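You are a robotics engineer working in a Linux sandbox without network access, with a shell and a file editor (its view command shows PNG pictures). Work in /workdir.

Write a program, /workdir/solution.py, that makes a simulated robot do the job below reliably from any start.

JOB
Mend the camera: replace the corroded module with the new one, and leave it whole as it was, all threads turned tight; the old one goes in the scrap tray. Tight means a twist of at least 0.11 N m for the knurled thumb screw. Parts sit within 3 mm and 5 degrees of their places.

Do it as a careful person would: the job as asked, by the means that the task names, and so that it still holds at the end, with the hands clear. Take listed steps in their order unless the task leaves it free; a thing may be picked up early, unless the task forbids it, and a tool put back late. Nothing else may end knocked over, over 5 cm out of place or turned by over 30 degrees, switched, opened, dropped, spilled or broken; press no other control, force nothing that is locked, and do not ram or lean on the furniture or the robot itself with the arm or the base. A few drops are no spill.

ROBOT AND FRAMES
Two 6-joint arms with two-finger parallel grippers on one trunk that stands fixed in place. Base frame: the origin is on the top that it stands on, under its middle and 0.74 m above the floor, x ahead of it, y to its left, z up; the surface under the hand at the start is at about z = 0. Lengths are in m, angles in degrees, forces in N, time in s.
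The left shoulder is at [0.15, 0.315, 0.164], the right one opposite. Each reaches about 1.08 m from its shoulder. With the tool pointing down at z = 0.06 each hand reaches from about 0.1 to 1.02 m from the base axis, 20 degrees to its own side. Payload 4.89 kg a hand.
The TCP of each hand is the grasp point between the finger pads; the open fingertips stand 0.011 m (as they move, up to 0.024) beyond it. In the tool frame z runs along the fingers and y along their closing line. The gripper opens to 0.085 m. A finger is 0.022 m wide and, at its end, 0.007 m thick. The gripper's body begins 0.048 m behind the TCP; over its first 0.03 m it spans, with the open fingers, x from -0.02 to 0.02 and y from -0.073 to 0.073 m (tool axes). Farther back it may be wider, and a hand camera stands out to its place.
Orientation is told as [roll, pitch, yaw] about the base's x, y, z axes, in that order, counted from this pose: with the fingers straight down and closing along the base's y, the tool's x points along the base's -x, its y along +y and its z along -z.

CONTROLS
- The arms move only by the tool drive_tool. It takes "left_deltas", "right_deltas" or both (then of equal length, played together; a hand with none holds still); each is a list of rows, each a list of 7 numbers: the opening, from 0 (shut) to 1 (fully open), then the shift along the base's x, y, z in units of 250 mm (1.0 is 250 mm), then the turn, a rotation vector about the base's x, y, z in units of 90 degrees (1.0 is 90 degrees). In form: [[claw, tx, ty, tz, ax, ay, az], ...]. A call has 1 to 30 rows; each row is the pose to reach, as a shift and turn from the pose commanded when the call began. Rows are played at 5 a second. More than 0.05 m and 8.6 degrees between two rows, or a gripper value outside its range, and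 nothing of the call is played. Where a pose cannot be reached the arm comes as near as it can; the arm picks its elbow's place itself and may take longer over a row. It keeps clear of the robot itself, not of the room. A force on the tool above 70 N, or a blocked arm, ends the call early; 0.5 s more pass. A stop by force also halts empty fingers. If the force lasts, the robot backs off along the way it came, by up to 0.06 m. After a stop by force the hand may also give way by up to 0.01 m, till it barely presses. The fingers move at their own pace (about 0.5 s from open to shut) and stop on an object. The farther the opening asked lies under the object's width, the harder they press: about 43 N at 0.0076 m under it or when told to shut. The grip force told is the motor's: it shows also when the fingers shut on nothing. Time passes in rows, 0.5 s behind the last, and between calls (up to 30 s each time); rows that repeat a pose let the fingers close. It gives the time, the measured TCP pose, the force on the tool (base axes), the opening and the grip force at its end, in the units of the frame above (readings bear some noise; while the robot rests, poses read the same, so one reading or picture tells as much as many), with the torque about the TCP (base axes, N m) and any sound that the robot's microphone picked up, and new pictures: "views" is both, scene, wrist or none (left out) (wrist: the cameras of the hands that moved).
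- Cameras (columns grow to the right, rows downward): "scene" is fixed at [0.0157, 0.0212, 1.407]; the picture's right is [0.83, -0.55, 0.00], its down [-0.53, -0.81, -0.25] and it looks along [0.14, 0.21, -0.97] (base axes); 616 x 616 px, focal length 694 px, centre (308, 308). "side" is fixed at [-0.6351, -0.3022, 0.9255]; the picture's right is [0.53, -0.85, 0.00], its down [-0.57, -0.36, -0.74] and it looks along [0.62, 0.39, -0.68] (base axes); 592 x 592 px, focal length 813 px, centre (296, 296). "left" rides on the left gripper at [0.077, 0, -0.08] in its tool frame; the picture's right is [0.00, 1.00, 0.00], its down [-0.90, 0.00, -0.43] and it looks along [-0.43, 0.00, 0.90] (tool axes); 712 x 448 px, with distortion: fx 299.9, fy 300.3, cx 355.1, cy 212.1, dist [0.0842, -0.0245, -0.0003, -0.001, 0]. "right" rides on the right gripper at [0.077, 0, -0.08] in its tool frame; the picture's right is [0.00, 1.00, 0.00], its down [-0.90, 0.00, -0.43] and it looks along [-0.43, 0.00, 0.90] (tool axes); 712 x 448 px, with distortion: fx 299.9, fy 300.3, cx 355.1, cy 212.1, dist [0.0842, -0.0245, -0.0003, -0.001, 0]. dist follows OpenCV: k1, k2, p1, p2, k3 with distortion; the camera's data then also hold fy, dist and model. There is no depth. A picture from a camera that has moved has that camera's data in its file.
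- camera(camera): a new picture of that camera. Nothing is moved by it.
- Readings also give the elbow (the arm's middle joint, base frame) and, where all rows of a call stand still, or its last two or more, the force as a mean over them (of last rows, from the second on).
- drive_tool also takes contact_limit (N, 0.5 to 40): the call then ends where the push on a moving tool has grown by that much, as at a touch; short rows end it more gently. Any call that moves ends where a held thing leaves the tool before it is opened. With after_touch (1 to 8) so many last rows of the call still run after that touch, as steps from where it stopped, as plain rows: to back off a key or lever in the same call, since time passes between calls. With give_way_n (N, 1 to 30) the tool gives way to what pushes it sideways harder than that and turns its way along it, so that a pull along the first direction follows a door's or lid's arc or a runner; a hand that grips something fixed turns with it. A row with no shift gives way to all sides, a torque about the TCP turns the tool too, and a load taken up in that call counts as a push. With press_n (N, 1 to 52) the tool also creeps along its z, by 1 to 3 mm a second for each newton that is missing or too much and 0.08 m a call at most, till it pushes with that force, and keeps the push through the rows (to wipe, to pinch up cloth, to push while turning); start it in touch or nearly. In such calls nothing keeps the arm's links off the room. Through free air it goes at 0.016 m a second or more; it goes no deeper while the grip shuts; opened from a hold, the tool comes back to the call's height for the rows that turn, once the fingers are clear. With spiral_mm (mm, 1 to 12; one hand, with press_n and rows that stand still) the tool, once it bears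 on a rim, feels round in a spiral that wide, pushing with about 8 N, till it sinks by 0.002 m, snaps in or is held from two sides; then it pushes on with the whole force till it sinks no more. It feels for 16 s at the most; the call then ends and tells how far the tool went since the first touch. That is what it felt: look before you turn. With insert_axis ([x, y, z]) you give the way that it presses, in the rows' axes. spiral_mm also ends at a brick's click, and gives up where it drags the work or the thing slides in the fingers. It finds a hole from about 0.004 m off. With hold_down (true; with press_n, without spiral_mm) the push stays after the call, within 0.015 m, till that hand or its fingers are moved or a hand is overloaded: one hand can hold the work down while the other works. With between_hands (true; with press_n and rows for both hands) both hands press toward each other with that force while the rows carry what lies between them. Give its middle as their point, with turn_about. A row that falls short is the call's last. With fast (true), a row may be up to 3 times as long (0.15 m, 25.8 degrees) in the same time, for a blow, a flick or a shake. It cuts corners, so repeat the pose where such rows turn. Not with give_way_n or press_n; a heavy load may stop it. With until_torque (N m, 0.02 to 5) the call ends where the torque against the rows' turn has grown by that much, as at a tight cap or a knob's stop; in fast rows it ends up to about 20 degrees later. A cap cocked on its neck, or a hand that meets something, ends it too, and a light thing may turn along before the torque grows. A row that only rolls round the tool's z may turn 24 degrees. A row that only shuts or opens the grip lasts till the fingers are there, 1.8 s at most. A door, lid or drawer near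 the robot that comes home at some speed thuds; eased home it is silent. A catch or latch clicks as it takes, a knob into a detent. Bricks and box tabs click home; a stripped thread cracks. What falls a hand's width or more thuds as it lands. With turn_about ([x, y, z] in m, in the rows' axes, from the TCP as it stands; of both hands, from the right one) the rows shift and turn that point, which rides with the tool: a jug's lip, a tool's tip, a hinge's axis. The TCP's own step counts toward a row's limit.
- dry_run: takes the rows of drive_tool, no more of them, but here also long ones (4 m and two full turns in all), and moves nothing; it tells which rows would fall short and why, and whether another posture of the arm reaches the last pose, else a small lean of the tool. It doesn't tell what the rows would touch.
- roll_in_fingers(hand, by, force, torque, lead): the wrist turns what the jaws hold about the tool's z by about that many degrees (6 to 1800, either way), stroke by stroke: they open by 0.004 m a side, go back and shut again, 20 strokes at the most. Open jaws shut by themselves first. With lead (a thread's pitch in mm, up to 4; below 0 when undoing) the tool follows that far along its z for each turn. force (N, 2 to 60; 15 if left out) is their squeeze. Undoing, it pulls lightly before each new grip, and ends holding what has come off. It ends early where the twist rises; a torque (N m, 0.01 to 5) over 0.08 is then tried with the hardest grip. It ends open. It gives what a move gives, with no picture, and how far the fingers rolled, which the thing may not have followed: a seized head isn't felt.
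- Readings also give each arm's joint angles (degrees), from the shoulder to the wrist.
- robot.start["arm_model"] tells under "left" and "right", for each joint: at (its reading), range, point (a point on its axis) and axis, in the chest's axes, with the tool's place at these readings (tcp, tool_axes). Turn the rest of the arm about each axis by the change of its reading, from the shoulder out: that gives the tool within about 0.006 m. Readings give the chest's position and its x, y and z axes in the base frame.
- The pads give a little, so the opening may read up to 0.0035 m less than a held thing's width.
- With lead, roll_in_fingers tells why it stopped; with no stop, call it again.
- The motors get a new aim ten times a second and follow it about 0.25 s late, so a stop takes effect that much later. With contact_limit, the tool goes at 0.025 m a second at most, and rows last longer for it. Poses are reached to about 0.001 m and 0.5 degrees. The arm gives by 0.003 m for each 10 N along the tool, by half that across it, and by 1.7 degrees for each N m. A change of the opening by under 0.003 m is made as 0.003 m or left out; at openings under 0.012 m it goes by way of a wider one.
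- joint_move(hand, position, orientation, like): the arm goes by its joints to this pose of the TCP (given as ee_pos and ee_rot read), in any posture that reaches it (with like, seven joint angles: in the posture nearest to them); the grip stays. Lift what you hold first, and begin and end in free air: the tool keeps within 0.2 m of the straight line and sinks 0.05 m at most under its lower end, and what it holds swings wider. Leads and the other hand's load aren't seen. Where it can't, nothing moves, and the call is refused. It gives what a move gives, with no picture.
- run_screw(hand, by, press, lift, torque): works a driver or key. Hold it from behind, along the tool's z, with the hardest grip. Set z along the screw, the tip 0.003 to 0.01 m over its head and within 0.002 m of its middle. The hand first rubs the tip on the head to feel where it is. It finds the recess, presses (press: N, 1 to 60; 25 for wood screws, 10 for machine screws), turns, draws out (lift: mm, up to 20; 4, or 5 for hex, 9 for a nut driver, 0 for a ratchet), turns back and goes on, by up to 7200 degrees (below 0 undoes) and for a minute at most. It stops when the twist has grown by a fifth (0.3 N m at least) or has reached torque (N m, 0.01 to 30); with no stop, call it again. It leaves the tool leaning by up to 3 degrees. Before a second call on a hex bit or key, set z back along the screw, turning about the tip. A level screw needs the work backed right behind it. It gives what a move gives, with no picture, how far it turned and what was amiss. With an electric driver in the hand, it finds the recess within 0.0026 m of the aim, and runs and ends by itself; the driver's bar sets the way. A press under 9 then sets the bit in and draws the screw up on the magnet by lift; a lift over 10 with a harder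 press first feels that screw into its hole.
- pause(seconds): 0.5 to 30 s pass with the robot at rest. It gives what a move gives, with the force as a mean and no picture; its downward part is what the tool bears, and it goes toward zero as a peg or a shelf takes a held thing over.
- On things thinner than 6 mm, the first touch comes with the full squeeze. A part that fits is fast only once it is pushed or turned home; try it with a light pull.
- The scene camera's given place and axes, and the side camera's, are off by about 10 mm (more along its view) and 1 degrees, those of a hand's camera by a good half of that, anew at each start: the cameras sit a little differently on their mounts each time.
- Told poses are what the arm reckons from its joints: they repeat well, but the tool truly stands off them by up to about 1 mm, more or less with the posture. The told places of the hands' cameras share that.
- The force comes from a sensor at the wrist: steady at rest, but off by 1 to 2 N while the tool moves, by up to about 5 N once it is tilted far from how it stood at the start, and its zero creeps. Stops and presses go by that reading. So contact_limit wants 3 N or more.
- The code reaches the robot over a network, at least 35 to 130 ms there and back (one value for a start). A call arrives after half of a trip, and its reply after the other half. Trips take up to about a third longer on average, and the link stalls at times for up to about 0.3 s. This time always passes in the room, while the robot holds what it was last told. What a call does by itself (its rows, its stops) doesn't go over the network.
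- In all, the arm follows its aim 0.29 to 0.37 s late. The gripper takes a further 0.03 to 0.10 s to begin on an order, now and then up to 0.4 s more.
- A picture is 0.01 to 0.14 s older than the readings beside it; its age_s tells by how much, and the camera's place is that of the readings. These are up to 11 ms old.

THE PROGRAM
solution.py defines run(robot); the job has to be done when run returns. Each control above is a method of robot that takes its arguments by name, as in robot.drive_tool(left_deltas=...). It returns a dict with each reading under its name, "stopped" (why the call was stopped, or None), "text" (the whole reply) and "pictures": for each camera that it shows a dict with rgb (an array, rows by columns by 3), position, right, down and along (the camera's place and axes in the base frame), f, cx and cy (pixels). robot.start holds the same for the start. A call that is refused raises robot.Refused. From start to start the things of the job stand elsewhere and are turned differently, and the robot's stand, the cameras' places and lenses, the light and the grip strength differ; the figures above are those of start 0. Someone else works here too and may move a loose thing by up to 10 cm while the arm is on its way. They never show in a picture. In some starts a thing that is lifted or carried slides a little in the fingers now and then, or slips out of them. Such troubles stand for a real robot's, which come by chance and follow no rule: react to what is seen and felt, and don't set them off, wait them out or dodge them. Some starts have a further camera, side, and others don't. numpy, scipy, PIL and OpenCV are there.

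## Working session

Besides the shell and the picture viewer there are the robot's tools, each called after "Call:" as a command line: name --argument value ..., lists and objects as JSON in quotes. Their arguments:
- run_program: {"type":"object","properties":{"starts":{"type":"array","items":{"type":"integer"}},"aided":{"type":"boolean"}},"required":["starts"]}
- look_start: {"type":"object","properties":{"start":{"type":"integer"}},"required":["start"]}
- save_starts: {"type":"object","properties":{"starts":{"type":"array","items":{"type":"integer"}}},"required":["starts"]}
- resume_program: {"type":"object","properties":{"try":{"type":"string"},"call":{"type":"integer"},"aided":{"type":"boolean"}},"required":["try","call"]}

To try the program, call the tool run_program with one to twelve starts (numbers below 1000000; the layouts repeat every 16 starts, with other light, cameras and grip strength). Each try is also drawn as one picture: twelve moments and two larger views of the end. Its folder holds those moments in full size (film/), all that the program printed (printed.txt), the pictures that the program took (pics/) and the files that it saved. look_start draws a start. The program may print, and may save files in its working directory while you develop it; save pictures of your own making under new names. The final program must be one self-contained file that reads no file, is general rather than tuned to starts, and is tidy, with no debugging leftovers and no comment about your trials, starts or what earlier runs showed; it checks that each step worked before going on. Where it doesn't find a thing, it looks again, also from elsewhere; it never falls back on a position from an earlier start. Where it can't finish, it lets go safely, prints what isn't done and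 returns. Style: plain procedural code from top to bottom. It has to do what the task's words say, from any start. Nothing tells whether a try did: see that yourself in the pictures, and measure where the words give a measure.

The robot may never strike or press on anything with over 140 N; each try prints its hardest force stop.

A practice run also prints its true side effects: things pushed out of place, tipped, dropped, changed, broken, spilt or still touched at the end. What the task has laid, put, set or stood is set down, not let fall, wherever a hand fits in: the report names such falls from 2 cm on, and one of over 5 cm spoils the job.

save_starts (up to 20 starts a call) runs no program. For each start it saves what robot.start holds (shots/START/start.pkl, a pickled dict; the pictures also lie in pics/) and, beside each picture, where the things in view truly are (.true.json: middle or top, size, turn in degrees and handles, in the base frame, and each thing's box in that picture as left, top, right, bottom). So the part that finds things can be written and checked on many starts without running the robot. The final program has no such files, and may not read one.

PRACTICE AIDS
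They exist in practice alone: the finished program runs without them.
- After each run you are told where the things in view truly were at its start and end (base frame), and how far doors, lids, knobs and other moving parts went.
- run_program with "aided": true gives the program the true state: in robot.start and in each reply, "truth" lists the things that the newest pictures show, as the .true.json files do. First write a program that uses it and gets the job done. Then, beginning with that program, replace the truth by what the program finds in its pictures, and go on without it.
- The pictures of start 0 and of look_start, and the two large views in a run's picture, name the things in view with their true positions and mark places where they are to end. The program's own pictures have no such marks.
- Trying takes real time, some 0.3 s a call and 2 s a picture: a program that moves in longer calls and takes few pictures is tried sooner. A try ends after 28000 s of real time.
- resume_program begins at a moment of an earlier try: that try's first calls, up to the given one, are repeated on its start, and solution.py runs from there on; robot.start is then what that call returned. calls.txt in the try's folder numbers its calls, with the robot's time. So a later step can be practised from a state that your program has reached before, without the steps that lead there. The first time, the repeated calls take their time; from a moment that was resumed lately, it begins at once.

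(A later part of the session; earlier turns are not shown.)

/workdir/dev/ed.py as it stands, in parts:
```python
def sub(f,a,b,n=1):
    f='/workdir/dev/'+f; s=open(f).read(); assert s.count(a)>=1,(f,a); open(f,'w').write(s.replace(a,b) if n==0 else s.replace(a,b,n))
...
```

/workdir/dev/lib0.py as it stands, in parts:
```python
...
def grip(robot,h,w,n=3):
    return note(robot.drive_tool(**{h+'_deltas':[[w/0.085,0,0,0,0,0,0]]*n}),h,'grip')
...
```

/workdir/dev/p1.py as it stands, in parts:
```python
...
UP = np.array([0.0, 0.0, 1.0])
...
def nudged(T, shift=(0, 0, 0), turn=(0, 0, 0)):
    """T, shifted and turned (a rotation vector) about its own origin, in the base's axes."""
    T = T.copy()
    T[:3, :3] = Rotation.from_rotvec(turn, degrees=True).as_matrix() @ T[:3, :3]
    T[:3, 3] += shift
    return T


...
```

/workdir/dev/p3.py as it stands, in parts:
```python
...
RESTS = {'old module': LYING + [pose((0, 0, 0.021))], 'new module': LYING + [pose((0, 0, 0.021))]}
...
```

```bash
cd /workdir; sed -n 1,420p dev/p3.py
```

```text
# ---------------------------------------------------------------- moving

STILL = (0, 0, 0)


def play(steps, **options):
    """Drive the working hand by steps (opening, shift, turn). True if it went all the way."""
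    hand = S.hand
    rows = [[float(x) for x in (width / OPEN, *np.divide(shift, 0.25), *np.divide(turn, 90))]
            for width, shift, turn in steps]
    S.reply = S.robot.drive_tool(**{hand + '_deltas': rows}, **options)
    whole = not S.reply['stopped'] and 'out of reach' not in S.reply['text']
    S.caution = min(S.caution + 0.004 * ('would meet' in S.reply['text']), 0.008)
    S.width[hand] = steps[-1][0]
    S.aim[hand] = nudged(S.aim[hand], *steps[-1][1:]) if whole and 'press_n' not in options else measured(hand)
    if S.held and opening() < S.held.width - 0.006:
        name, S.held = S.held.name, None
        S.last_seen[name] = measured(hand)
        raise Trouble('the %s slipped out of the fingers' % name)
    return whole


def opening():
    return S.reply[S.hand + '_gripper_width']


def force():
    return np.array(S.reply[S.hand + '_force'])


def set_fingers(width):
    play([(width, STILL, STILL)] * 3)


def follow(poses, width=None, **options):
    """Drive through these poses, one to a row."""
    width = S.width[S.hand] if width is None else width
    poses = list(poses) + [poses[-1]]
    while poses:
        steps = []
        while poses and len(steps) < 30 and (not steps or norm(steps[-1][2]) < 110):
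            steps.append((width, *difference(S.aim[S.hand], poses.pop(0))))
        if not play(steps, **options):
            return False
    return True


def straight(T, step=0.02, **options):
    start = S.aim[S.hand]
    shift, turn = difference(start, T)
    count = int(max(norm(shift) / step, norm(turn) / 6)) + 1
    return follow([nudged(start, shift * k / count, turn * k / count) for k in range(1, count + 1)], **options)


def shift_by(shift, step=0.02, **options):
    return straight(nudged(S.aim[S.hand], shift), step, **options)


def resync():
    """Take out half of what the hand, hanging free, stands off from its aim."""
    shift, turn = difference(S.aim[S.hand], measured(S.hand))
    S.aim[S.hand] = nudged(S.aim[S.hand], shift / 2, turn / 2)


def go(T, width=None):
    """Bring the working hand to T by a clear way."""
    hand = S.hand
    width = S.width[hand] if width is None else width
    end = inverse(hand, T)
    if end is None:
        raise Trouble('a pose is out of the reach of the %s arm' % hand)
    resync()
    load = carried(S.held.name, S.held.in_tool) if S.held else ()
    stops = route(hand, joints_now(hand), end, S.held.width if S.held else max(width, opening()), load)
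    for start, stop in zip(stops, stops[1:]):
        way, poses = [forward(hand, joints)[0] for joints in between(hand, start, stop)], [S.aim[hand]]
        for this, ahead in zip(way, way[1:] + [None]):
            if ahead is None or not close(poses[-1], ahead, 0.036, 7):
                poses.append(this)
        if not follow(poses[1:], width):
            raise Trouble('the %s arm was held up on its way' % hand)
        resync()


def take_over(hand):
    """Make this the working hand; the other one gets out of its way."""
    if hand != S.hand:
        go(forward(S.hand, S.parked[S.hand])[0])
        S.hand = hand
    if hand not in S.mount:
        survey_board()
    move_board(S.boards[hand])


def plan_parking(hand):
    """A pose high up in which this arm leaves the board to the other one."""
    column = balls_along(S.things['board'][:3, 3], S.things['board'][:3, 3] + 0.6 * UP, 0.05)
    places = [pose(S.base[hand] + apply(pose(yaw=a), (0.35, 0, 0.3)), a) @ FINGERS_DOWN for a in range(0, 360, 20)]
    options = []
    for T in [measured(hand)] + places:
        joints = inverse(hand, T)
        if joints is not None:
            room = [apart(balls, column) for balls in arm_balls(hand, joints, OPEN)[2:]]
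            options.append((-20 * (min(min(room), 0.2) + min(room[-1], 0.2)), [(T, OPEN, ())], joints))
    joints = choose(options, hands=[hand])[1]
    return joints_now(hand) if joints is None else joints


# ---------------------------------------------------------------- looking

LYING = [pose((0, 0, 0.015), pitch=90), pose((0, 0, 0.015), pitch=90) @ pose(yaw=90)]
RESTS = {'old module': LYING + [pose((0, 0, 0.021))], 'new module': LYING + [pose((0, 0, 0.021))]}
SYMMETRY = {'cover': 180, 'tray': 180, 'shroud': 30, 'ring': 30, 'old module': 180, 'new module': 180}
ROUND = ('shroud', 'ring')
SURE = 0.55


def photo(camera=None):
    camera = camera or S.hand
    return view_of(S.robot.camera(camera=camera)['pictures'][camera], camera)


def look_at(point, distance, yaw=None):
    """A picture of this point by the working hand, from about that yaw if one is given; None if it can't."""
    sight = [balls_along((0.077, 0, -0.08), (0.012, 0, distance - 0.05), 0.008)]
    options = []
    for turn in range(0, 360, 15):
        for pitch, roll in ((0, 0), (20, 0), (-20, 0), (0, 20), (0, -20), (40, 0), (-40, 0)):
            T = backed(pose(point, turn, pitch, roll) @ FINGERS_DOWN, distance)
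            cost = (abs(pitch) + abs(roll)) / 40 + (0 if yaw is None else abs(wrapped(turn - yaw)) / 25)
            options.append((cost, [(T, OPEN, sight)], T))
    _, T = choose(options, skip=('cover', 'shroud', 'tray'), hands=[S.hand], most=30)
    if T is None:
        return None
    go(T, OPEN)
    return photo()


def move_board(T):
    """Put the board at T, with all that belongs to it."""
    for name in [name for name in SEATS if seated(name)]:
        S.things[name] = T @ inv(S.things['board']) @ S.things[name]
    for name in ('table', 'wall', 'fittings', 'unseen', 'board'):
        if name in S.things:
            S.things[name] = T


def assembly():
    """The names and the solids of the board and of the parts that sit on it."""
    names = ['board'] + [name for name in SEATS if seated(name)]
    return names, [s for name in names for s in placed(MODELS[name], inv(S.things['board']) @ S.things[name])]


def survey_board():
    """Measure the board and how the working hand's camera sits, from high up and then from nearby."""
    views = []
    for distance, yaws in ((0.34, (0, 120, 240)), (0.15, (270, 180, 90, 0))):
        for k, yaw in enumerate(yaws):
            point = apply(S.things['board'], (SCREWS[k % 2], 0, 0.02))
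            views.append(look_at(point, distance, yaw_of(S.things['board']) + yaw))
        views = [view for view in views if view is not None]
        names, solids = assembly()
        backs, guesses = [], []
        for view in views:
            back = backdrop(view, names)
            _, T = climb([back], solids, S.things['board'], UPRIGHT, 0.004 if S.hand in S.mount else 0.016, 6)
            if likeness(back, solids, T) > SURE:
                backs.append(back)
                guesses.append(T)
        T, share = refine(backs, solids, S.things['board'], FLAT, guesses) if len(backs) > 1 else (None, 0)
        if share < 0.4:
            S.mount.pop(S.hand, None)
            raise Trouble('the camera on its board could not be made out')
        move_board(T)
        if 'unseen' in S.things:
            survey_table(views)
    S.boards[S.hand] = S.things['board']
    for view in views:
        update_map(backdrop(view))


def facing(views, T):
    """T or T turned end for end, whichever suits the fittings beside the board."""
    backs = [backdrop(view, ('fittings',)) for view in views]
    return max((T, T @ pose(yaw=180)), key=lambda T: sum(gain(back, MODELS['fittings'], T) for back in backs))


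def survey_table(views):
    """Find the leaflet, the tray and the new module, as far as these pictures show them."""
    move_board(facing(views, S.things['board']))
    backs, solids = [backdrop(view, ('leaflet',)) for view in views], MODELS['leaflet']
    turns = yaw_of(S.things['board']) + np.array([-25, 0, 25])
    found = [climb(backs, solids, T, FLAT, 0.02, 4) for back in backs for _, T in detect(back, solids, [np.eye(4)], turns, 1)]
    if found:
        T = max(found, key=lambda result: result[0])[1]
        if max(likeness(back, solids, T) for back in backs) > 0.4:
            S.things['leaflet'] = T
            del S.things['unseen']
    for name in ('tray', 'new module'):
        found = [entry for view in views for entry in sightings(name, backdrop(view, (name,)))]
        if found:
            S.things[name] = max(found, key=lambda entry: entry[0])[1]


def board_guesses():
    """Where the board may be: by the pictures of the start, then by looking round with each hand."""
    solids = MODELS['board'] + placed(MODELS['cover'], pose((0, 0, SEATS['cover'])))
    for attempt in range(9):
        S.things = {'stand': np.eye(4)}
        if attempt == 0:
            views = S.first_views
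        else:
            S.hand = list(SIDES)[attempt % 2]
            heading = -SIDES[S.hand] * 40 * (attempt // 2)
            go(pose(S.base[S.hand] + apply(pose(yaw=heading), (0.35, 0, 0.28)), heading) @ FINGERS_DOWN, OPEN)
            views = [photo(), photo('scene')]
        found = [entry for view in views for entry in detect(backdrop(view), solids, [np.eye(4)], range(0, 180, 30))]
        if found and max(entry[0] for entry in found) > SURE:
            yield facing(views, max(found, key=lambda entry: entry[0])[1])


def find_bench():
    for hand in SIDES:
        S.hand = hand
        shift_by(max(0.44 - S.aim[hand][2, 3], 0) * UP, 0.035)
        S.parked[hand] = joints_now(hand)
    for T in board_guesses():
        S.things.update({name: T for name in ('table', 'wall', 'board', 'fittings', 'unseen')})
        S.things.update({name: seat(name) for name in SEATS if name != 'new module'})
        S.hands = sorted(SIDES, key=lambda hand: norm(S.base[hand] - T[:3, 3]))
        S.hand, S.map_centre, S.map = S.hands[0], T[:3, 3], np.zeros(MAP_SIDE ** 2, int)
        try:
            survey_board()
        except Trouble as trouble:
            print('Looking again:', trouble)
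            continue
        near, far = S.hands
        S.parked[near] = joints_now(near)
        S.parked[far] = plan_parking(far)
        S.parked[near] = plan_parking(near)
        if np.abs(S.parked[far] - joints_now(far)).max() > 3:
            S.hand = far
            take_over(near)
        return
    raise Trouble('the camera was not found')


def fitted(name, back, T, step, free=FLAT):
    """The likeness and the pose of a thing that is roughly at T."""
    free = [axis for axis in free if axis != 5 or name not in ROUND]
    _, T = climb([back], MODELS[name], T, [axis for axis in free if axis not in (3, 4)], step)
    T, _ = refine([back], MODELS[name], T, free)
    return likeness(back, MODELS[name], T), T


def sightings(name, back):
    """Where this picture shows the thing resting on the table, as (likeness, pose)."""
    turns = [0] if name in ROUND else range(0, 360 if name in RESTS else 180, 20)
    room = surroundings(S.hand, (name, 'table', 'unseen'))
    found = [fitted(name, back, T, 0.002) for like, T in
             detect(back, MODELS[name], RESTS.get(name, [np.eye(4)]), turns) if like > SURE - 0.15]
    return [(like, T) for like, T in found
            if like > SURE and distances(room, np.array([[*T[:2, 3], 0.006, 0]])).min() > -0.003]


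def sight(name, view):
    """Note where this picture shows the thing: where it is expected, or else anywhere. True if it does."""
    back = backdrop(view, (name,))
    before = S.things.get(name, S.last_seen.get(name))
    found = [fitted(name, back, before, 0.003)] if name in S.things else []
    if not found or found[0][0] < SURE + 0.1:
        found += sightings(name, back)
    like, T = max(found, key=lambda entry: entry[0], default=(0, None))
    if like < SURE:
        return False
    if name in S.yaws:
        T = nudged(T, turn=UP * (S.yaws[name] + wrapped(yaw_of(T) - S.yaws[name], SYMMETRY[name]) - yaw_of(T)))
    S.things[name] = T
    update_map(backdrop(view))
    return True


def lose(name):
    if name in S.things:
        S.last_seen[name] = S.things.pop(name)


def search(name):
    """Look for a thing: where it was last, where the scene camera suggests, then all over the table."""
    lose(name)
    take_over(S.hands[0])
    last = S.last_seen.get(name, S.things['board'])[:3, 3] * (1, 1, 0)
    grid = [apply(S.things['board'], (x, y, 0)) for x in np.arange(-0.48, 0.5, 0.16) for y in np.arange(-0.21, 0.4, 0.16)]
    hints = [T[:3, 3] for _, T in sightings(name, backdrop(photo('scene')))]
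    for point in [last] * (name in S.last_seen) + hints + sorted(grid, key=lambda point: norm(point - last)):
        view = look_at(point, 0.24)
        if view is not None and sight(name, view):
            return
    raise Trouble('the %s was not found' % name)


def look_again(name):
    """Make sure of where a thing is, by a look from nearby."""
    for attempt in range(4):
        if name not in S.things:
            search(name)
        before = S.things[name]
        view = look_at(before[:3, 3], 0.17, None if attempt == 0 else S.random.uniform(0, 360))
        if view is None or (sight(name, view) and close(before, S.things[name], 0.03, 181)):
            return
        if S.things[name] is before:
            lose(name)
    raise Trouble('the %s could not be made out' % name)


# ---------------------------------------------------------------- the thumb screws

HEAD, HEAD_HEIGHT, PITCH, THREAD = 0.016, 0.0695, 0.0007, 6.3 * 360
LOOSE, FIRM = HEAD + 0.011, HEAD - 0.009
TIGHT = 0.17


def swing_round(point):
    """A hand that can turn a screw at this point, and the widest run of poses for it, anticlockwise."""
    for least in (11, 5):
        for hand in S.hands:
            room, runs, before = surroundings(hand, ('cover',)), [[]], None
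            for yaw in range(0, 720, 12):
                T = pose(point, yaw) @ FINGERS_DOWN
                if crowding(room, hand, T, LOOSE) == np.inf:
                    runs.append([])
                    continue
                wrist = inverse(hand, T)[5]
                if runs[-1] and abs(wrist - before) > 20:
                    runs.append([])
                runs[-1].append(T)
                before = wrist
            run = max(runs, key=len)
            if len(run) >= least:
                spare = max(len(run) - 25, 0)
                return hand, run[spare // 2:][:25]
    raise Trouble('a thumb screw is out of reach')


def reach_screw(x):
    """Put the open fingers round this screw's head. Gives the poses between which the hand may turn."""
    point = apply(S.things['board'], (x, 0, HEAD_HEIGHT + PITCH * min(S.undone[x], THREAD) / 360))
    take_over(swing_round(point)[0])
    point[:2] = apply(S.things['board'], (x, 0, 0))[:2]
    hand, run = swing_round(point)
    _, entry = choose([(0, [(backed(T, 0.055), LOOSE, ())], k) for k, T in enumerate(run)], hands=[hand])
    if entry is None or hand != S.hand:
        raise Trouble('a thumb screw is out of reach')
    go(backed(run[entry], 0.055), LOOSE)
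    if not (straight(backed(run[entry], 0.025)) and straight(run[entry], 0.004, contact_limit=8)):
        raise Trouble('the fingers do not fit round a thumb screw')
    return SimpleNamespace(x=x, first=run[0], span=12 * (len(run) - 1), at=12 * entry)


def roll(screw, to, width, rise=0, **options):
    """Turn the hand about the screw to this angle within its run. True if it got there."""
    start, by = S.aim[S.hand], to - screw.at
    shift = screw.first[:3, 3] - start[:3, 3]
    shift[2] = HEAD_HEIGHT + PITCH * np.clip(S.undone[screw.x] + by * (width == FIRM), 0, THREAD) / 360 + rise - start[2, 3]
    count = int(abs(by) / 23.5) + 1
    steps = [(width, STILL, STILL)] * 2 + [(width, shift * k / count, UP * by * k / count) for k in range(1, count + 1)]
    whole = play(steps, **options)
    now = to if whole else screw.at + by / 2 + wrapped(yaw_of(S.aim[S.hand]) - yaw_of(start) - by / 2)
    if width == FIRM:
        if abs(opening() - HEAD) > 0.003:
            raise Trouble('the fingers missed a thumb screw')
        S.undone[screw.x] += now - screw.at
    screw.at = now
    return whole


def leave_screw():
    set_fingers(LOOSE)
    shift_by(0.055 * UP)


def feel_screw(screw):
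    """Pinch the head from two sides, which tells more exactly than pictures where the board is."""
    for at in (screw.at, 0 if screw.at > screw.span / 2 else screw.span):
        at = screw.at + np.clip(at - screw.at, -90, 90)
        if not (roll(screw, at, LOOSE) and roll(screw, at, FIRM)):
            raise Trouble('the hand is held up at a thumb screw')
        tool = measured(S.hand)
        screw.first = nudged(screw.first, tool[:3, 1] * (tool[:3, 1] @ (tool - screw.first)[:3, 3]) * (1, 1, 0))
    S.felt[S.hand, screw.x] = screw.first[:3, 3] * (1, 1, 0)
    first, second = (S.felt.get((S.hand, x)) for x in SCREWS)
    board = S.things['board']
    if first is not None and second is not None:
        board = pose(yaw=np.degrees(np.arctan2(*(second - first)[1::-1])))
    S.boards[S.hand] = nudged(board, S.felt[S.hand, screw.x] - apply(board, (screw.x, 0, 0)))
    move_board(S.boards[S.hand])


def undo_screw(x):
    """Turn a thumb screw off its thread, and leave it hanging in the cover."""
    screw = reach_screw(x)
    if not S.undone[x]:
        feel_screw(screw)
    for extra in range(0, 1801, 360):
        while S.undone[x] < THREAD + extra:
            if not (roll(screw, 0, LOOSE) and roll(screw, screw.span, FIRM)):
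                raise Trouble('a thumb screw does not turn')
        low = S.aim[S.hand]
        free = shift_by(0.004 * UP, 0.001, contact_limit=6) and abs(opening() - HEAD) < 0.003
        straight(low)
        if free:
            S.undone[x] = THREAD
            return leave_screw()
    raise Trouble('a thumb screw does not come off')


def twist():
    return S.reply[S.hand + '_torque'][2]
```

```bash
cd /workdir; sed -n 421,801p dev/p3.py
```

```text
def tighten_screw(x):
    screw = reach_screw(x)
    while True:
        if not roll(screw, screw.span, LOOSE):
            raise Trouble('the hand is held up at a thumb screw')
        if not roll(screw, 0, FIRM, -0.0005, until_torque=0.07) and S.undone[x] < THREAD / 3:
            break
        if S.undone[x] < -900:
            S.undone[x] = THREAD
            raise Trouble('a thumb screw does not take its thread')
    for _ in range(4):
        roll(screw, min(screw.span, max(screw.at, 130)), LOOSE)
        idle = []
        for _ in range(3):
            set_fingers(LOOSE)
            idle.append(twist())
        readings = [0, 0]
        while screw.at > 5 and min(readings[-2:]) < TIGHT:
            roll(screw, screw.at - (5 if readings[-1] < TIGHT - 0.04 else 2), FIRM)
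            readings.append(twist() - np.mean(idle))
        if min(readings[-2:]) >= TIGHT:
            print('Thumb screw tightened to %.2f N m.' % readings[-1])
            S.undone[x] = 0
            return leave_screw()
    raise Trouble('a thumb screw does not get tight')


# ---------------------------------------------------------------- the parts

ROUND_GRIPS = {'cover': (0.058, 0.011), 'shroud': (0.050, 0.011), 'ring': (0.038, 0.002)}
CARRY, HOVER, GIVE = 0.082, 0.06, 0.0003


def grips(name):
    """Ways to hold a part: its lean from the part's axis, the tool in the part's frame, the width, a cost."""
    found = []

    def add(frame, lean, width, cost):
        for side in (0, 180):
            tool = backed(frame @ pose(yaw=side) @ FINGERS_DOWN, fingertips(width))
            found.append(SimpleNamespace(lean=lean, tool=tool, width=width, cost=cost))

    if name in ROUND_GRIPS:
        width, height = ROUND_GRIPS[name]
        for yaw in range(0, 180, 15):
            add(pose((0, 0, height), yaw), 0, width, 0)
        return found
    for yaw in range(0, 360, 90):
        for lean in (0, 7, 14, 35, 40, 45, 50, 55, 65, 75, 90, 105, 120, 135):
            across = np.interp(lean, (0, 15, 30, 45, 60, 90, 135), (0, -4, -4, -5, -7, -9, -5)) / 1000
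            along = np.interp(lean, (0, 30, 45, 60, 90, 135), (-8, -4.5, -2.5, -1, -5, -6)) / 1000
            add(pose(yaw=yaw) @ pose((across, 0, along), pitch=lean), lean, 0.030, min(lean / 20, 0.7 + abs(lean - 45) / 100))
    for yaw in range(0, 360, 15):
        for lean in (30, 45, 60, 75, 90):
            sine = np.sin(np.radians(lean))
            add(pose(yaw=yaw) @ pose((-0.004 * sine, 0, 0.0045 + 0.011 * sine), pitch=lean), 180, 0.013, 1.4)
        add(pose(yaw=yaw) @ pose((-0.005, 0, 0), pitch=90) @ pose(yaw=90), 180, 0.042, 2.2)
    return found


def open_for(width):
    return width + (0.016 if width > 0.045 else 0.011)


def raised(name, T):
    """The part at T, lifted to where it is carried."""
    return nudged(T, max(CARRY - corners_of(name, T)[:, 2].min(), 0.01) * UP)


def usable(name, T):
    """The grips by which a part at T can be taken from above."""
    return [grip for grip in grips(name) if (T @ grip.tool)[2, 2] < -0.4
            and abs((T @ grip.tool)[2, 1]) < (0.25 if grip.width == 0.030 else 0.95)]


def way_options(name, start, goals, to_seat):
    """Options for taking a part from start to one of the goals (cost, pose)."""
    options = []
    for grip in usable(name, start):
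        if to_seat and grip.lean > 15:
            continue
        wide, load = open_for(grip.width), carried(name, inv(grip.tool))
        taking = [(start @ grip.tool, wide, ()), (backed(start @ grip.tool, HOVER), wide, ()),
                  (raised(name, start) @ grip.tool, grip.width, load)]
        for cost, goal in goals:
            leaving = [(goal @ grip.tool, grip.width + 0.008, ()), (raised(name, goal) @ grip.tool, grip.width, load),
                       (backed(goal @ grip.tool, HOVER), grip.width + 0.008, ())]
            if to_seat:
                leaving.append((nudged(goal, -(0.016 if name in RESTS else 0.004) * UP) @ grip.tool, None, ()))
            options.append((cost + grip.cost, taking + leaving, (grip, goal)))
    return options


def seat_goals(name):
    turns = [0] if name == 'cover' else range(0, 360, SYMMETRY[name])
    return [(0.5 * (turn > 0) * (name in ROUND), seat(name) @ pose(yaw=turn)) for turn in turns]


def tray_goals(start):
    """The old module set on the tray's floor the way it stands or lies now."""
    middle = S.things['tray'][:3, 3] + 0.004 * UP
    return [(0, T) for T in resting('old module', start, middle, range(0, 360, 30))]


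def resting(name, T, place, turns):
    """Poses of the part as it is at T, but level, standing on this place and turned by these angles."""
    axis = np.argmax(np.abs(T[2, :3]))
    tilt = np.cross(T[:3, axis] * np.sign(T[2, axis]), UP)
    level = nudged(T, -T[:3, 3], np.degrees(np.arcsin(norm(tilt))) * tilt / max(norm(tilt), 1e-9))
    level[2, 3] -= corners_of(name, level)[:, 2].min()
    return [pose(place, turn) @ level for turn in turns]


def free_places(name, T, turns):
    """Goals (cost, pose) on bare table for a part that is now at T."""
    for_module = name in RESTS
    bare = cv2.distanceTransform((S.map > 0).reshape(MAP_SIDE, -1).astype(np.uint8), cv2.DIST_L2, 5) * MAP_CELL
    cells = np.arange(MAP_SIDE ** 2).reshape(MAP_SIDE, -1)[::4, ::4].ravel()
    points = map_points()[cells[bare.ravel()[cells] > 0.03]]
    room = surroundings(S.hand, (name, 'table', 'unseen'))
    shunned = [(apply(S.things['board'], (x, 0, 0)), 0.11) for x in (-0.12, 0.12)]
    shunned += [(S.things[key][:3, 3], reach) for key, reach in (('new module', 0.2), ('tray', 0.15))
                if key in S.things and key != name and not seated(key)]
    shunned += [(S.base[hand] * (1, 1, 0), 0.26) for hand in SIDES] + [(place, 0.1) for place in S.bad_places]
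    costs = 8 * norm(points - T[:3, 3], axis=1)
    for centre, reach in shunned:
        costs += 40 * np.maximum(reach - norm(points - centre, axis=1), 0)
    goals = []
    for shape in resting(name, T, STILL, turns):
        outline = corners_of(name, shape)[::4] * (1, 1, 0)
        all_points = (points[:, None] + outline).reshape(-1, 3)
        index = np.clip(np.round((all_points - S.map_centre)[:, :2] / MAP_CELL).astype(int) + MAP_SIDE // 2, 0, MAP_SIDE - 1)
        spare = bare[index[:, 0], index[:, 1]].reshape(len(points), -1).min(1)
        total = costs + (60 * np.maximum(0.06 - spare, 0) if for_module else 40 * np.maximum(0.03 - spare, 0))
        taken = []
        for k in np.argsort(total):
            balls = np.c_[points[k] + outline + 0.01 * UP, np.zeros(len(outline))]
            if spare[k] > 0.012 and all(norm(points[k] - place) > 0.05 for place in taken) \
                    and distances(room, np.vstack([balls, [*points[k], 0]])).min() > 0.018:
                taken.append(points[k])
                goals.append((total[k], nudged(shape, points[k])))
                if len(taken) == 6:
                    break
    return sorted(goals, key=lambda goal: goal[0])


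def plan(name, where):
    """The hand, the grip and the goal for bringing a part to the 'seat', the 'tray' or the 'table'.

    A part goes into its seat with the fingers pointing down. Where it can't from the way it lies, the goal is a
    place where it stands upright, or failing that, one from which it can be stood up.
    """
    start = S.things[name]
    skip = (name, 'old module', 'new module') if name == 'ring' else (name,)
    if where != 'seat':
        goals = tray_goals(start) if where == 'tray' else free_places(name, start, (0, 45, -45, 90, -90))
        hand, found = choose(way_options(name, start, goals, False), skip)
        if found:
            return (hand, *found, where)
    for fitter in S.hands * (where == 'seat'):
        goals, target = seat_goals(name), 'seat'
        for rest in (np.eye(4), start, None):
            to_seat = target == 'seat'
            hand, found = choose(way_options(name, start, goals, to_seat), skip, None if rest is None else [fitter])
            if found:
                return (hand, *found, target)
            if rest is not None:
                stages = free_places(name, nudged(rest, (start - rest)[:3, 3]), range(0, 360, 30))
                goals, target = list(islice((stage for stage in stages if choose(
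                    way_options(name, stage[1], goals, to_seat), skip, [fitter], 1)[1]), 24)), 'table'
    raise Trouble('there is no room to move the %s' % name)


def pick(name, grip):
    """Take a part from the pose above it, and lift it."""
    start = S.things[name]
    tool, plugged = start @ grip.tool, name in RESTS and seated(name)
    straight(backed(tool, 0.022))
    if not straight(tool, 0.003, contact_limit=6) and not close(measured(S.hand), tool, 0.003, 3):
        lose(name)
        raise Trouble('the fingers came down on something at the %s' % name)
    set_fingers(max(grip.width - 0.009, 0))
    if abs(opening() - grip.width) > 0.003:
        lose(name)
        raise Trouble('the fingers missed the %s' % name)
    in_tool = inv(measured(S.hand)) @ start
    in_tool[1, 3] = inv(grip.tool)[1, 3]
    if name in RESTS:
        in_tool[:3, :3] = grip.tool[:3, :3].T
    S.held = SimpleNamespace(name=name, width=opening(), in_tool=in_tool)
    lose(name)
    if not shift_by((0.026 if plugged else 0.014) * UP, 0.002, **({} if plugged else {'contact_limit': 15})) \
            or force()[2] < -12:
        straight(tool, 0.004)
        S.held, S.things[name] = None, start
        raise Trouble('the %s is stuck' % name)
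    if not straight(raised(name, start) @ grip.tool):
        raise Trouble('the hand was held up while lifting the %s' % name)


def check_hold():
    """See whether the held part has slid in the fingers."""
    held, tool = S.held, measured(S.hand)
    like, T = fitted(held.name, backdrop(photo()), tool @ held.in_tool, 0.003, FREE)
    return like, T


def height_over(goal):
    return (measured(S.hand) @ S.held.in_tool)[2, 3] - goal[2, 3]


def release():
    held, S.held = S.held, None
    S.things[held.name] = measured(S.hand) @ held.in_tool
    set_fingers(held.width + 0.008)
    straight(backed(S.aim[S.hand], HOVER))


def lower(goal, free_above):
    """Lower the held part toward the goal till it bears on something. Gives its height over the goal."""
    if shift_by((free_above - height_over(goal)) * UP, 0.005, contact_limit=6):
        shift_by(-(free_above + 0.006) * UP, 0.002, contact_limit=4)
    for _ in range(3):
        height = height_over(goal)
        if height > 0.002:
            shift_by(-(height + 0.003) * UP, 0.002, contact_limit=9)
        if height - height_over(goal) < 0.001:
            break
    return height_over(goal)


def set_down(goal):
    """Lower the held part onto the table or into the tray, and let go."""
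    name = S.held.name
    if lower(goal, 0.016) > 0.012:
        S.bad_places.append(goal[:3, 3])
        raise Trouble('something is in the way under the %s' % name)
    release()
    S.things[name] = nudged(goal, (S.things[name] - goal)[:3, 3] * (1, 1, 0))


def feel_round():
    play([(S.width[S.hand], STILL, STILL)] * 3, press_n=8, spiral_mm=4, insert_axis=[0, 0, -1])


def plug_in(goal, idle):
    """Push the held module home and try it with a light pull. True if it is fast."""
    for push in (28, 40):
        if shift_by(-0.025 * UP, 0.0015, contact_limit=push) or height_over(goal) > 0.002:
            shift_by(-(push + 12 + idle - force()[2]) * GIVE * UP, 0.0015)
        for _ in range(6):
            pull = idle - force()[2]
            if height_over(goal) > 0.0025 and pull > -3:
                break
            if pull > 2.5:
                return True
            shift_by((min(pull + 15, 4) - pull) * GIVE * UP)
    return False


def put_in_seat(goal):
    """Lower the held part into its seat, feeling for the way in if it catches, and let go."""
    name = S.held.name
    mouth, idle = 0.0055 if name in RESTS else 0.002, force()[2]
    if lower(goal, 0.022 if name == 'ring' else 0.013) > mouth:
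        feel_round()
    if height_over(goal) > mouth + 0.001 or (name in RESTS and not plug_in(goal, idle)):
        raise Trouble('the %s does not go into its seat' % name)
    release()


def recover():
    """After a mishap: lay down what the hand holds, and lift the hand clear."""
    if S.held:
        name = S.held.name
        shift_by((raised(name, S.things['board']) - measured(S.hand) @ S.held.in_tool)[2, 3] * UP)
        T = measured(S.hand) @ S.held.in_tool
        load = carried(name, S.held.in_tool)
        rest = S.last_seen[name]
        options = [(cost, [(goal @ inv(S.held.in_tool), S.held.width + 0.008, ()),
                           (raised(name, goal) @ inv(S.held.in_tool), S.held.width, load)], goal)
                   for cost, goal in free_places(name, nudged(rest, T[:3, 3] - rest[:3, 3]), range(0, 360, 30))]
        goal = choose(options, hands=[S.hand])[1]
        if goal is None:
            raise Trouble('there is no place to lay down the %s' % name)
        go(raised(name, goal) @ inv(S.held.in_tool))
        set_down(goal)
    else:
        set_fingers(min(max(opening() + 0.008, S.width[S.hand]), OPEN))
        shift_by(max(0.125 - S.aim[S.hand][2, 3], 0) * UP)


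def bring(name, where):
    """Bring a part to its 'seat', into the 'tray' or onto the 'table'."""
    for _ in range(6):
        if where == 'tray':
            look_again('tray')
        if not seated(name):
            look_again(name)
        hand, grip, goal, target = plan(name, where)
        if hand not in S.mount:
            take_over(hand)
            continue
        take_over(hand)
        start = S.things[name]
        go(backed(start @ grip.tool, HOVER), open_for(grip.width))
        if not seated(name):
            if not sight(name, photo()):
                lose(name)
            if name not in S.things or not close(start, S.things[name], 0.008, 10):
                continue
        pick(name, grip)
        go(raised(name, goal) @ inv(S.held.in_tool))
        check_hold()
        if target == 'seat':
            put_in_seat(goal)
        else:
            set_down(goal)
        if name in ROUND_GRIPS:
            S.yaws[name] = yaw_of(goal)
        back = backdrop(photo(), (name,))
        back.known = ~back.hidden
        fitted(name, back, goal if target == 'seat' else S.things[name], 0.002)
        if target == 'seat':
            S.things[name] = goal
        if target == where:
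            return
    raise Trouble('the %s could not be taken' % name)


# ---------------------------------------------------------------- the job

def begin(robot):
    S.robot, S.reply, S.random = robot, robot.start, np.random.default_rng(0)
    chest = np.array(S.reply['chest axes']).T
    S.base = {hand: S.reply['chest position'] + chest @ S.reply['arm_model'][hand]['point'][0] for hand in SIDES}
    S.aim = {hand: measured(hand) for hand in SIDES}
    S.width = {hand: OPEN for hand in SIDES}
    S.things, S.last_seen, S.yaws, S.mount, S.parked = {'stand': np.eye(4)}, {}, {}, {}, {}
    S.hand, S.held, S.bad_places, S.caution, S.boards, S.felt = 'left', None, [], 0, {}, {}
    S.undone = {x: 0 for x in SCREWS}
    S.first_views = [view_of(picture, camera) for camera, picture in S.reply['pictures'].items()]


def attempt(action, *arguments):
    """Do a step, with a few more tries after a mishap."""
    S.caution = 0
    for tries_left in (3, 2, 1, 0):
        try:
            return action(*arguments)
        except Trouble as trouble:
            print('Mishap:', trouble)
            recover()
            if not tries_left:
                raise


def job():
    steps = [('find the camera', find_bench)]
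    steps += [('find the %s' % name, look_again, name) for name in ('new module', 'tray')]
    steps += [('undo a thumb screw', undo_screw, x) for x in SCREWS]
    steps += [('take off the %s' % name, bring, name, 'table') for name in ('cover', 'shroud', 'ring')]
    steps += [('scrap the old module', bring, 'old module', 'tray')]
    steps += [('fit the %s' % name, bring, name, 'seat') for name in ('new module', 'ring', 'shroud', 'cover')]
    steps += [('tighten a thumb screw', tighten_screw, x) for x in SCREWS[::-1]]
    return steps


def run(robot):
    begin(robot)
    steps = job()
    while steps:
        try:
            attempt(*steps[0][1:])
        except (Trouble, robot.Refused) as trouble:
            print('Stopped: %s. Not done: %s.' % (trouble, '; '.join(step[0] for step in steps)))
            return
        print('Done:', steps.pop(0)[0])
    print('The camera is mended.')
```

```bash
cd /workdir; cat dev/mock.py; cat dev/mocks.sh dev/res.py dev/ed.py dev/log.sh; nproc
```

```text
"""A kinematic stand-in for the robot, to try the program's logic offline.  mock.py START.. [slip=K] [move=K] [seed=N] [-v]"""
import sys, pickle, json, time, traceback
SRC = ''.join(open('/workdir/dev/p%d.py' % k).read() for k in (1, 2, 3))
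exec(SRC)
np.set_printoptions(precision=3, suppress=True, linewidth=200)
RGB = {'table': (85, 105, 128), 'wood': (190, 150, 90), 'white': (190, 188, 180), 'dark': (42, 42, 40), 'metal': (160, 160, 160), 'green': (20, 75, 35), 'red': (160, 45, 45), 'rust': (110, 70, 35), 'any': (170, 165, 150), None: (120, 120, 122)}
def layout(s):
    d = pickle.load(open('/workdir/shots/%d/start.pkl' % s, 'rb')); T = {}
    for c in d['pictures']:
        for t in json.load(open('/workdir/shots/%d/pics/000_%s.true.json' % (s, c)))['things']: T[t['name']] = t
    T.setdefault('leaflet', dict(centre=[-0.31, -0.02, 0], yaw=105))
    return d, T
class Refused(Exception): pass
class Mock:
    Refused = Refused
    def __init__(s, n, o):
        d, T = layout(n); s.d, s.o, s.rng = d, o, np.random.default_rng(o.get('seed', 0) + n)
        flat = lambda t, z=0: pose((*t.get('centre', t.get('top'))[:2], z), t['yaw'])
        B = flat(T['dome cover']); s.B = B
        if (inv(B) @ flat(T['leaflet']))[1, 3] < 0: B = s.B = B @ pose(yaw=180)
        s.W = {k: B for k in ('table', 'board', 'fittings')}
        s.W.update({k: B @ pose((0, 0, z)) for k, z in SEATS.items()})
        s.W.update({'tray': flat(T['scrap']), 'leaflet': flat(T['leaflet']), 'new module': flat(T['new module'], 0.015) @ pose(pitch=90), 'stand': np.eye(4)})
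        if o.get('flip'): s.W['new module'] = s.W['new module'] @ pose(yaw=90)
        s.cmd = {h: pose(d[h + '_ee_pos'], *d[h + '_ee_rot'][::-1]) @ FINGERS_DOWN for h in SIDES}
        s.act = dict(s.cmd); s.w = {h: OPEN for h in SIDES}; s.held = None; s.und = {x: 0.0 for x in SCREWS}
        s.t = 0; s.calls = 0; s.F = np.zeros(3); s.Tz = 0; s.screw = None; s.picks = 0; s.warn = {}; s.plug = True; s.carried = 0; s.looks = 0
        s.start = dict(d); s.start['pictures'] = {c: d['pictures'][c] for c in d['pictures'] if c in ('scene', 'side')}
    def note(s, *a):
        if s.o.get('v'): print('    [mock]', *a)
    def reply(s, stopped=None, text=''):
        r = dict(t=s.t, stopped=stopped, text=text)
        for h in SIDES:
            T = s.act[h] @ inv(FINGERS_DOWN); r[h + '_ee_pos'] = T[:3, 3].tolist(); r[h + '_ee_rot'] = Rotation.from_matrix(T[:3, :3]).as_euler('xyz', degrees=True).tolist()
            r[h + '_force'] = s.F.tolist(); r[h + '_torque'] = [0, 0, s.Tz]; r[h + '_gripper_width'] = s.w[h]; r[h + '_joint angles'] = s.d[h + '_joint angles']
        return r
    def floor(s, name, T):
        p = (inv(s.B) @ T)[:3, 3]; low = corners_of(name, T)[:, 2].min() - T[2, 3]
        if np.hypot(*p[:2]) < 0.004 and T[2, 2] > 0.99:
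            if name in RESTS and abs(wrapped(yaw_of(T) - yaw_of(s.B), 180)) > 8: return SEATS[name] + 0.008
            return SEATS[name]
        if abs(p[0]) < 0.1 and abs(p[1]) < 0.065: return 0.066 - low
        q = (inv(s.W['tray']) @ T)[:3, 3]
        for k in ('cover', 'shroud', 'ring', 'new module', 'old module'):
            if k != name and norm((s.W[k] - T)[:2, 3]) < 0.03: return corners_of(k, s.W[k])[:, 2].max() - low
        return (0.004 if abs(q[0]) < 0.05 and abs(q[1]) < 0.035 else 0.025 if abs(q[0]) < 0.08 and abs(q[1]) < 0.065 else 0) - low
    def rest(s, name):
        T = s.W[name]; fall = T[2, 3] - s.floor(name, T); s.W[name] = nudged(T, -fall * UP)
        if fall > 0.02: s.warn['fall ' + name] = round(fall, 3)
    def spot(s, name, T, r):
        for _ in range(300):
            a = s.rng.uniform(0, 6.28); N = nudged(T, np.array([np.cos(a), np.sin(a), 0]) * s.rng.uniform(0.2, 1) * r * (1 + _ / 100), UP * s.rng.uniform(-1, 1) * s.o.get('turn', 0))
            N[2, 3] -= corners_of(name, N)[:, 2].min()
            P = corners_of(name, N) * (1, 1, 0) + 0.004 * UP
            if s.dist(np.c_[P, np.zeros(len(P))], (name, 'table')).min() > 0.012 and abs((inv(s.B) @ N)[1, 3] - 0.1) < 0.36: return N
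        return T
    def dist(s, balls, skip):
        keep = S.things; S.things = {k: v for k, v in s.W.items() if k not in skip}; s.names = list(S.things)
        h = S.hand; room = surroundings(h); S.things = keep
        return distances(room, balls) + room.berths[:, None]
    def fingers(s, h, w):
        T = s.act[h]
        if s.held and s.held[2] == h:
            if w > s.w[h]: name = s.held[0]; s.held = None; s.rest(name); s.note('released', name, (inv(s.B) @ s.W[name])[:3, 3])
            else: return
        s.screw = None
        if w < 0.016 and close(s.W['cover'], s.B @ pose((0, 0, 0.034)), 0.002, 181):
            for x in SCREWS:
                if norm(apply(s.B, (x, 0, 0.073)) - T[:3, 3]) < 0.007: s.screw, s.w[h] = x, 0.0165; return
        for name in SEATS:
            if norm((s.W[name] - T)[:3, 3]) < 0.06:
                for g in grips(name) + ([] if name in ROUND_GRIPS else []):
                    if w < g.width <= s.w[h] + 0.001 and close(s.W[name] @ g.tool, T, 0.006, 12):
                        s.w[h] = g.width; s.held = (name, inv(T) @ s.W[name], h); s.picks += 1; s.carried = 0; s.note('gripped', name); return
        s.w[h] = w
    def drive_tool(s, contact_limit=None, until_torque=None, press_n=None, spiral_mm=None, insert_axis=None, **k):
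        (key, rows), = k.items(); h = key.split('_')[0]; T0, last = s.cmd[h], np.zeros(7); s.calls += 1; s.t += 0.6
        if not 1 <= len(rows) <= 30: raise Refused('rows %d' % len(rows))
        for r in np.array(rows):
            step = (Rotation.from_rotvec(r[4:] * 90, degrees=True) * Rotation.from_rotvec(last[4:] * 90, degrees=True).inv()).as_rotvec(degrees=True)
            if not 0 <= r[0] <= 1 or norm(r[1:4] - last[1:4]) * 0.25 > 0.05 or norm(step) > (24 if norm(np.cross(step, T0[:3, 2])) < 0.5 else 8.6): raise Refused('row too long %s %s' % (r, last))
            last = r
        if s.o.get('move') == s.calls or s.o.get('moves') and s.rng.uniform() < s.o['moves'] / 1000:
            loose = [n for n in ('tray', 'new module', 'cover', 'shroud', 'ring') if s.W[n][2, 3] < 0.022 and not (s.held and s.held[0] == n) and norm((s.W[n] - s.act[h])[:3, 3]) > 0.09
                     and not (n == 'tray' and norm((s.W[n] - s.W['old module'])[:2, 3]) < 0.06)]
            if loose: n = s.rng.choice(loose); s.W[n] = s.spot(n, s.W[n], 0.1); s.warn['moved %s %d' % (n, s.calls)] = 1; s.note('MOVED', n)
        if press_n:
            s.t += 12; name = s.held[0]; p = (inv(s.B) @ s.W[name])[:3, 3]
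            return s.reply('spiral')
        for r in np.array(rows):
            s.t += 0.2; T = nudged(T0, r[1:4] * 0.25, r[4:] * 90); j = inverse(h, T)
            if j is None: s.warn['unreachable'] = s.calls; return s.reply(None, 'out of reach')
            s.fingers(h, r[0] * OPEN); before = s.act[h]; s.cmd[h] = s.act[h] = T; s.F = np.zeros(3); s.Tz = 0
            if s.screw is not None:
                x = s.screw; s.und[x] = min(s.und[x] + difference(before, T)[1][2], 6.2 * 360); s.Tz = max(-s.und[x], 0) * 0.07 / 30
                if s.und[x] < 6.1 * 360 and T[2, 3] > 0.0775 and contact_limit: return s.reply('touch')
                if until_torque and s.Tz > until_torque: return s.reply('torque')
            if s.held and s.held[2] == h:
                name = s.held[0]; P = T @ s.held[1]; z = s.floor(name, P); over = z - P[2, 3]
                fast = (name in RESTS and abs(s.W[name][2, 3] - 0.045) < 1e-4 and abs(z - 0.045) < 1e-4 and over > -0.005) or (name == 'cover' and max(6.1 * 360 - u for u in s.und.values()) > 1 and s.W[name][2, 3] > 0.033)
                if over > 0 or fast:
                    s.act[h] = nudged(T, over * UP); s.F = over * 3300 * UP; P = s.act[h] @ s.held[1]
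                s.carried += norm((P - s.W[name])[:3, 3]); s.W[name] = P
                if contact_limit and abs(s.F[2]) > contact_limit: s.cmd[h] = nudged(s.act[h], -0.0005 * UP * np.sign(s.F[2])); s.F = np.sign(s.F) * 1.5; return s.reply('touch')
                if abs(s.F[2]) > 70: s.warn['force'] = s.calls; s.cmd[h] = s.act[h]; return s.reply('force')
                if s.o.get('slip') == s.picks and s.carried > s.o.get('after', 150) / 1000 and not s.warn.get('slipped'):
                    s.warn['slipped'] = name; s.held = None; s.w[h] = r[0] * OPEN
                    R = resting(name, P, P[:3, 3] * (1, 1, 0), [0])[0] if name not in RESTS else pose(P[:3, 3], s.rng.uniform(0, 360)) @ RESTS[name][s.rng.integers(3)]
                    s.W[name] = s.spot(name, R, 0.04); s.note('SLIPPED', name)
                if s.o.get('slide') == s.picks and s.carried > 0.1 and not s.warn.get('slid'):
                    s.warn['slid'] = name; s.held = (name, pose((s.rng.choice([-1, 1]) * 0.006, 0, 0.003)) @ s.held[1], h)
            balls = np.vstack(arm_balls(h, j, s.w[h])[3:])
            g = s.dist(balls, [s.held[0]] if s.held else []).min(1)
            for n, v in zip(s.names, g):
                if v < -0.0025 and not (n == 'cover' and s.w[h] < 0.04):
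                    if contact_limit: s.cmd[h] = s.act[h] = before; return s.reply('touch')
                    s.warn['hit ' + n] = (s.calls, round(v, 3))
        return s.reply()
    def camera(s, camera):
        s.calls += 1; s.looks += 1; s.t += 0.1; p = dict(s.d['pictures'][camera]); p.pop('dist', None)
        if camera in SIDES:
            C = s.act[camera] @ np.array([[0, -0.9024, -0.431, 0.077], [1, 0, 0, 0], [0, -0.431, 0.9024, -0.08], [0, 0, 0, 1]])
            p.update(position=C[:3, 3], right=C[:3, 0], down=C[:3, 1], along=C[:3, 2])
        told = np.eye(4); told[:3] = np.c_[p['right'], p['down'], p['along'], p['position']]
        H, Wd = p['rgb'].shape[:2]; K = np.array([[2 * p['f'], 0, 2 * p['cx'] + 0.5], [0, 2 * p.get('fy', p['f']), 2 * p['cy'] + 0.5], [0, 0, 1]])
        v = SimpleNamespace(camera='x', told=told @ pose((0.004, -0.006, 0.005), 0.5, 0.4, -0.3), K=K, blank=np.zeros((2 * H, 2 * Wd), bool))
        im = np.full((2 * H, 2 * Wd, 3), 150, np.uint8)
        for n in sorted(s.W, key=lambda n: corners_of(n, s.W[n])[:, 2].max()):
            sh, box = paint(v, MODELS[n], s.W[n], 0); m = sh >= 0
            im[box][m] = np.array([RGB[x.colour] for x in MODELS[n]] + [(70, 88, 108)], np.uint8)[sh[m]]
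        p['rgb'] = cv2.resize(im, (Wd, H), interpolation=cv2.INTER_AREA)
        if s.o.get('save'): cv2.imwrite('/tmp/mock%03d.png' % s.looks, p['rgb'][..., ::-1])
        return dict(pictures={camera: p})
if __name__ == '__main__':
    o = {a.split('=')[0]: int(a.split('=')[1]) for a in sys.argv[1:] if '=' in a}; o['v'] = '-v' in sys.argv
    import builtins
    for n in [int(a) for a in sys.argv[1:] if a.isdigit()]:
        out = []
        def print(*a): out.append(' '.join(map(str, a))); o['v'] and builtins.print(*a)
        plans = []
        if '_plan' not in globals(): _plan = plan
        def plan(*a):
            r = _plan(*a); plans.append('%s:%s%d' % (a[0][:3], r[0][0], r[1].lean) + ('e' if r[1].width == 0.042 else '')); return r
        vars(S).clear(); m = Mock(n, o); t = time.time()
        try: run(m)
        except Exception: out.append('CRASH ' + traceback.format_exc()[-700:])
        ok = all(close(m.W[k], m.B @ pose((0, 0, SEATS[k])), 0.004, 181) for k in SEATS if k != 'old module') and norm((m.W['tray'] - m.W['old module'])[:2, 3]) < 0.04 and max(m.und.values()) < -50 and not m.held
        builtins.print(n, 'OK' if ok else 'FAIL', 't=%d calls=%d looks=%d cpu=%d' % (m.t, m.calls, m.looks, time.time() - t), ' '.join(p for p in plans if p[-2:] not in ('l0', 'r0') or p[4] != S.hands[0][0]), m.warn or '', *[l for l in out if not l.startswith(('Done', 'Thumb', 'The camera is'))], flush=True)
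#!/bin/bash
export OMP_NUM_THREADS=1; cd /workdir
(timeout 570 python3 dev/mock.py 0 1 2 3 4 5 6 7 "$@" > /tmp/m1.txt 2>&1 &  timeout 570 python3 dev/mock.py 8 9 10 11 12 13 14 15 "$@" > /tmp/m2.txt 2>&1; wait); cat /tmp/m1.txt /tmp/m2.txt | sed 's/Not done.*//; s/Mishap: /M:/g; s/np.float64//g' | cut -c1-${W:-260}
"""res.py RUN:STEP ... [extra.py]: build solution.py that goes on after that step; prints the calls to resume at"""
import sys, zlib, base64, pickle, os
L = []
for a in [a for a in sys.argv[1:] if ':' in a]:
    run, step = a.split(':'); raw = open('/workdir/runs/%s/s%02d.pkl' % (run, int(step)), 'rb').read()
    L.append(base64.b64encode(zlib.compress(raw)).decode()); print(run, 'resume at call', pickle.loads(raw)[2])
open('/workdir/dev/_resume.py', 'w').write('_RESUME = %r\n' % L)
os.system('/workdir/dev/mk.sh harness.py _resume.py ' + ' '.join(a for a in sys.argv[1:] if ':' not in a))
def sub(f,a,b,n=1):
    f='/workdir/dev/'+f; s=open(f).read(); assert s.count(a)>=1,(f,a); open(f,'w').write(s.replace(a,b) if n==0 else s.replace(a,b,n))
def block(f,start,end,new):
    f='/workdir/dev/'+f; s=open(f).read(); i=s.index(start); j=s.index(end,i) if end else len(s); open(f,'w').write(s[:i]+new+s[j:])
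#!/bin/bash
# log.sh RUN FROMSTEP TOSTEP : compact log between steps
awk -v a="$2" -v b="$3" '/STEP/{s=$2} (s+0>=a && s+0<b)' /workdir/runs/$1/log.txt | sed -E 's/stopped in row ([0-9]+) \((left|right) hand\): the force on the tool changed.*/TOUCH r\1/; s/; the commanded pose.*//; s/attempt>//; s/shift_by>straight/shift/; s/, /,/g; s/the (left|right) tool went since the first touch/went/; s/ \((left|right) hand\)//' | cut -c1-${4:-210}
2
```

```bash
cd /workdir; cat > /tmp/e.py <<'E'
exec(open('/workdir/dev/ed.py').read())
sub('p3.py', """            if to_seat:
                leaving.append((nudged(goal, -(0.016 if name in RESTS else 0.004) * UP) @ grip.tool, None, ()))""",
"""            if to_seat and name in RESTS:
                leaving.append((nudged(goal, -0.016 * UP) @ grip.tool, None, ()))""")
sub('p3.py', "min(lean / 20, 0.7 + abs(lean - 45) / 100))", "min(lean / 7, 1.5) if lean < 15 else 0.7 + abs(lean - 45) / 100)")
E
python3 /tmp/e.py; dev/mocks.sh
```

```text
0 OK t=654 calls=330 looks=38 cpu=19 new:l65 new:l7 
1 OK t=619 calls=315 looks=38 cpu=21 new:r180 new:r7 
2 OK t=728 calls=363 looks=45 cpu=23 new:l55 new:l7 
<string>:641: UserWarning: Gimbal lock detected. Setting third angle to zero since it is not possible to uniquely determine all angles.
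3 OK t=641 calls=319 looks=38 cpu=20 new:r180 new:r7 
4 OK t=628 calls=318 looks=38 cpu=19 new:r180 new:r7 
5 OK t=648 calls=327 looks=38 cpu=18 new:r40 new:r7 
6 OK t=656 calls=333 looks=38 cpu=19 new:r45 new:r7 
7 OK t=632 calls=317 looks=38 cpu=19 new:r180 new:r7 
8 OK t=655 calls=331 looks=38 cpu=20 new:r180 new:r7 
9 OK t=646 calls=326 looks=42 cpu=23 new:r50 new:r7 
10 OK t=625 calls=319 looks=38 cpu=20 new:r180 new:r7 
11 OK t=630 calls=323 looks=38 cpu=20 new:l180 new:l7 
12 OK t=631 calls=318 looks=38 cpu=19 new:l180 new:l7 
13 OK t=623 calls=321 looks=40 cpu=19 new:l55 new:l7 
14 OK t=651 calls=326 looks=38 cpu=20 new:r180 new:r7 
15 FAIL t=367 calls=196 looks=22 cpu=102 new:l75 new:l180 new:l180 new:l180  M:there is no clear way for the right arm M:there is no clear way for the right arm M:there is no clear way for the right arm M:there is no clear way for the right arm Stopped: there 
```

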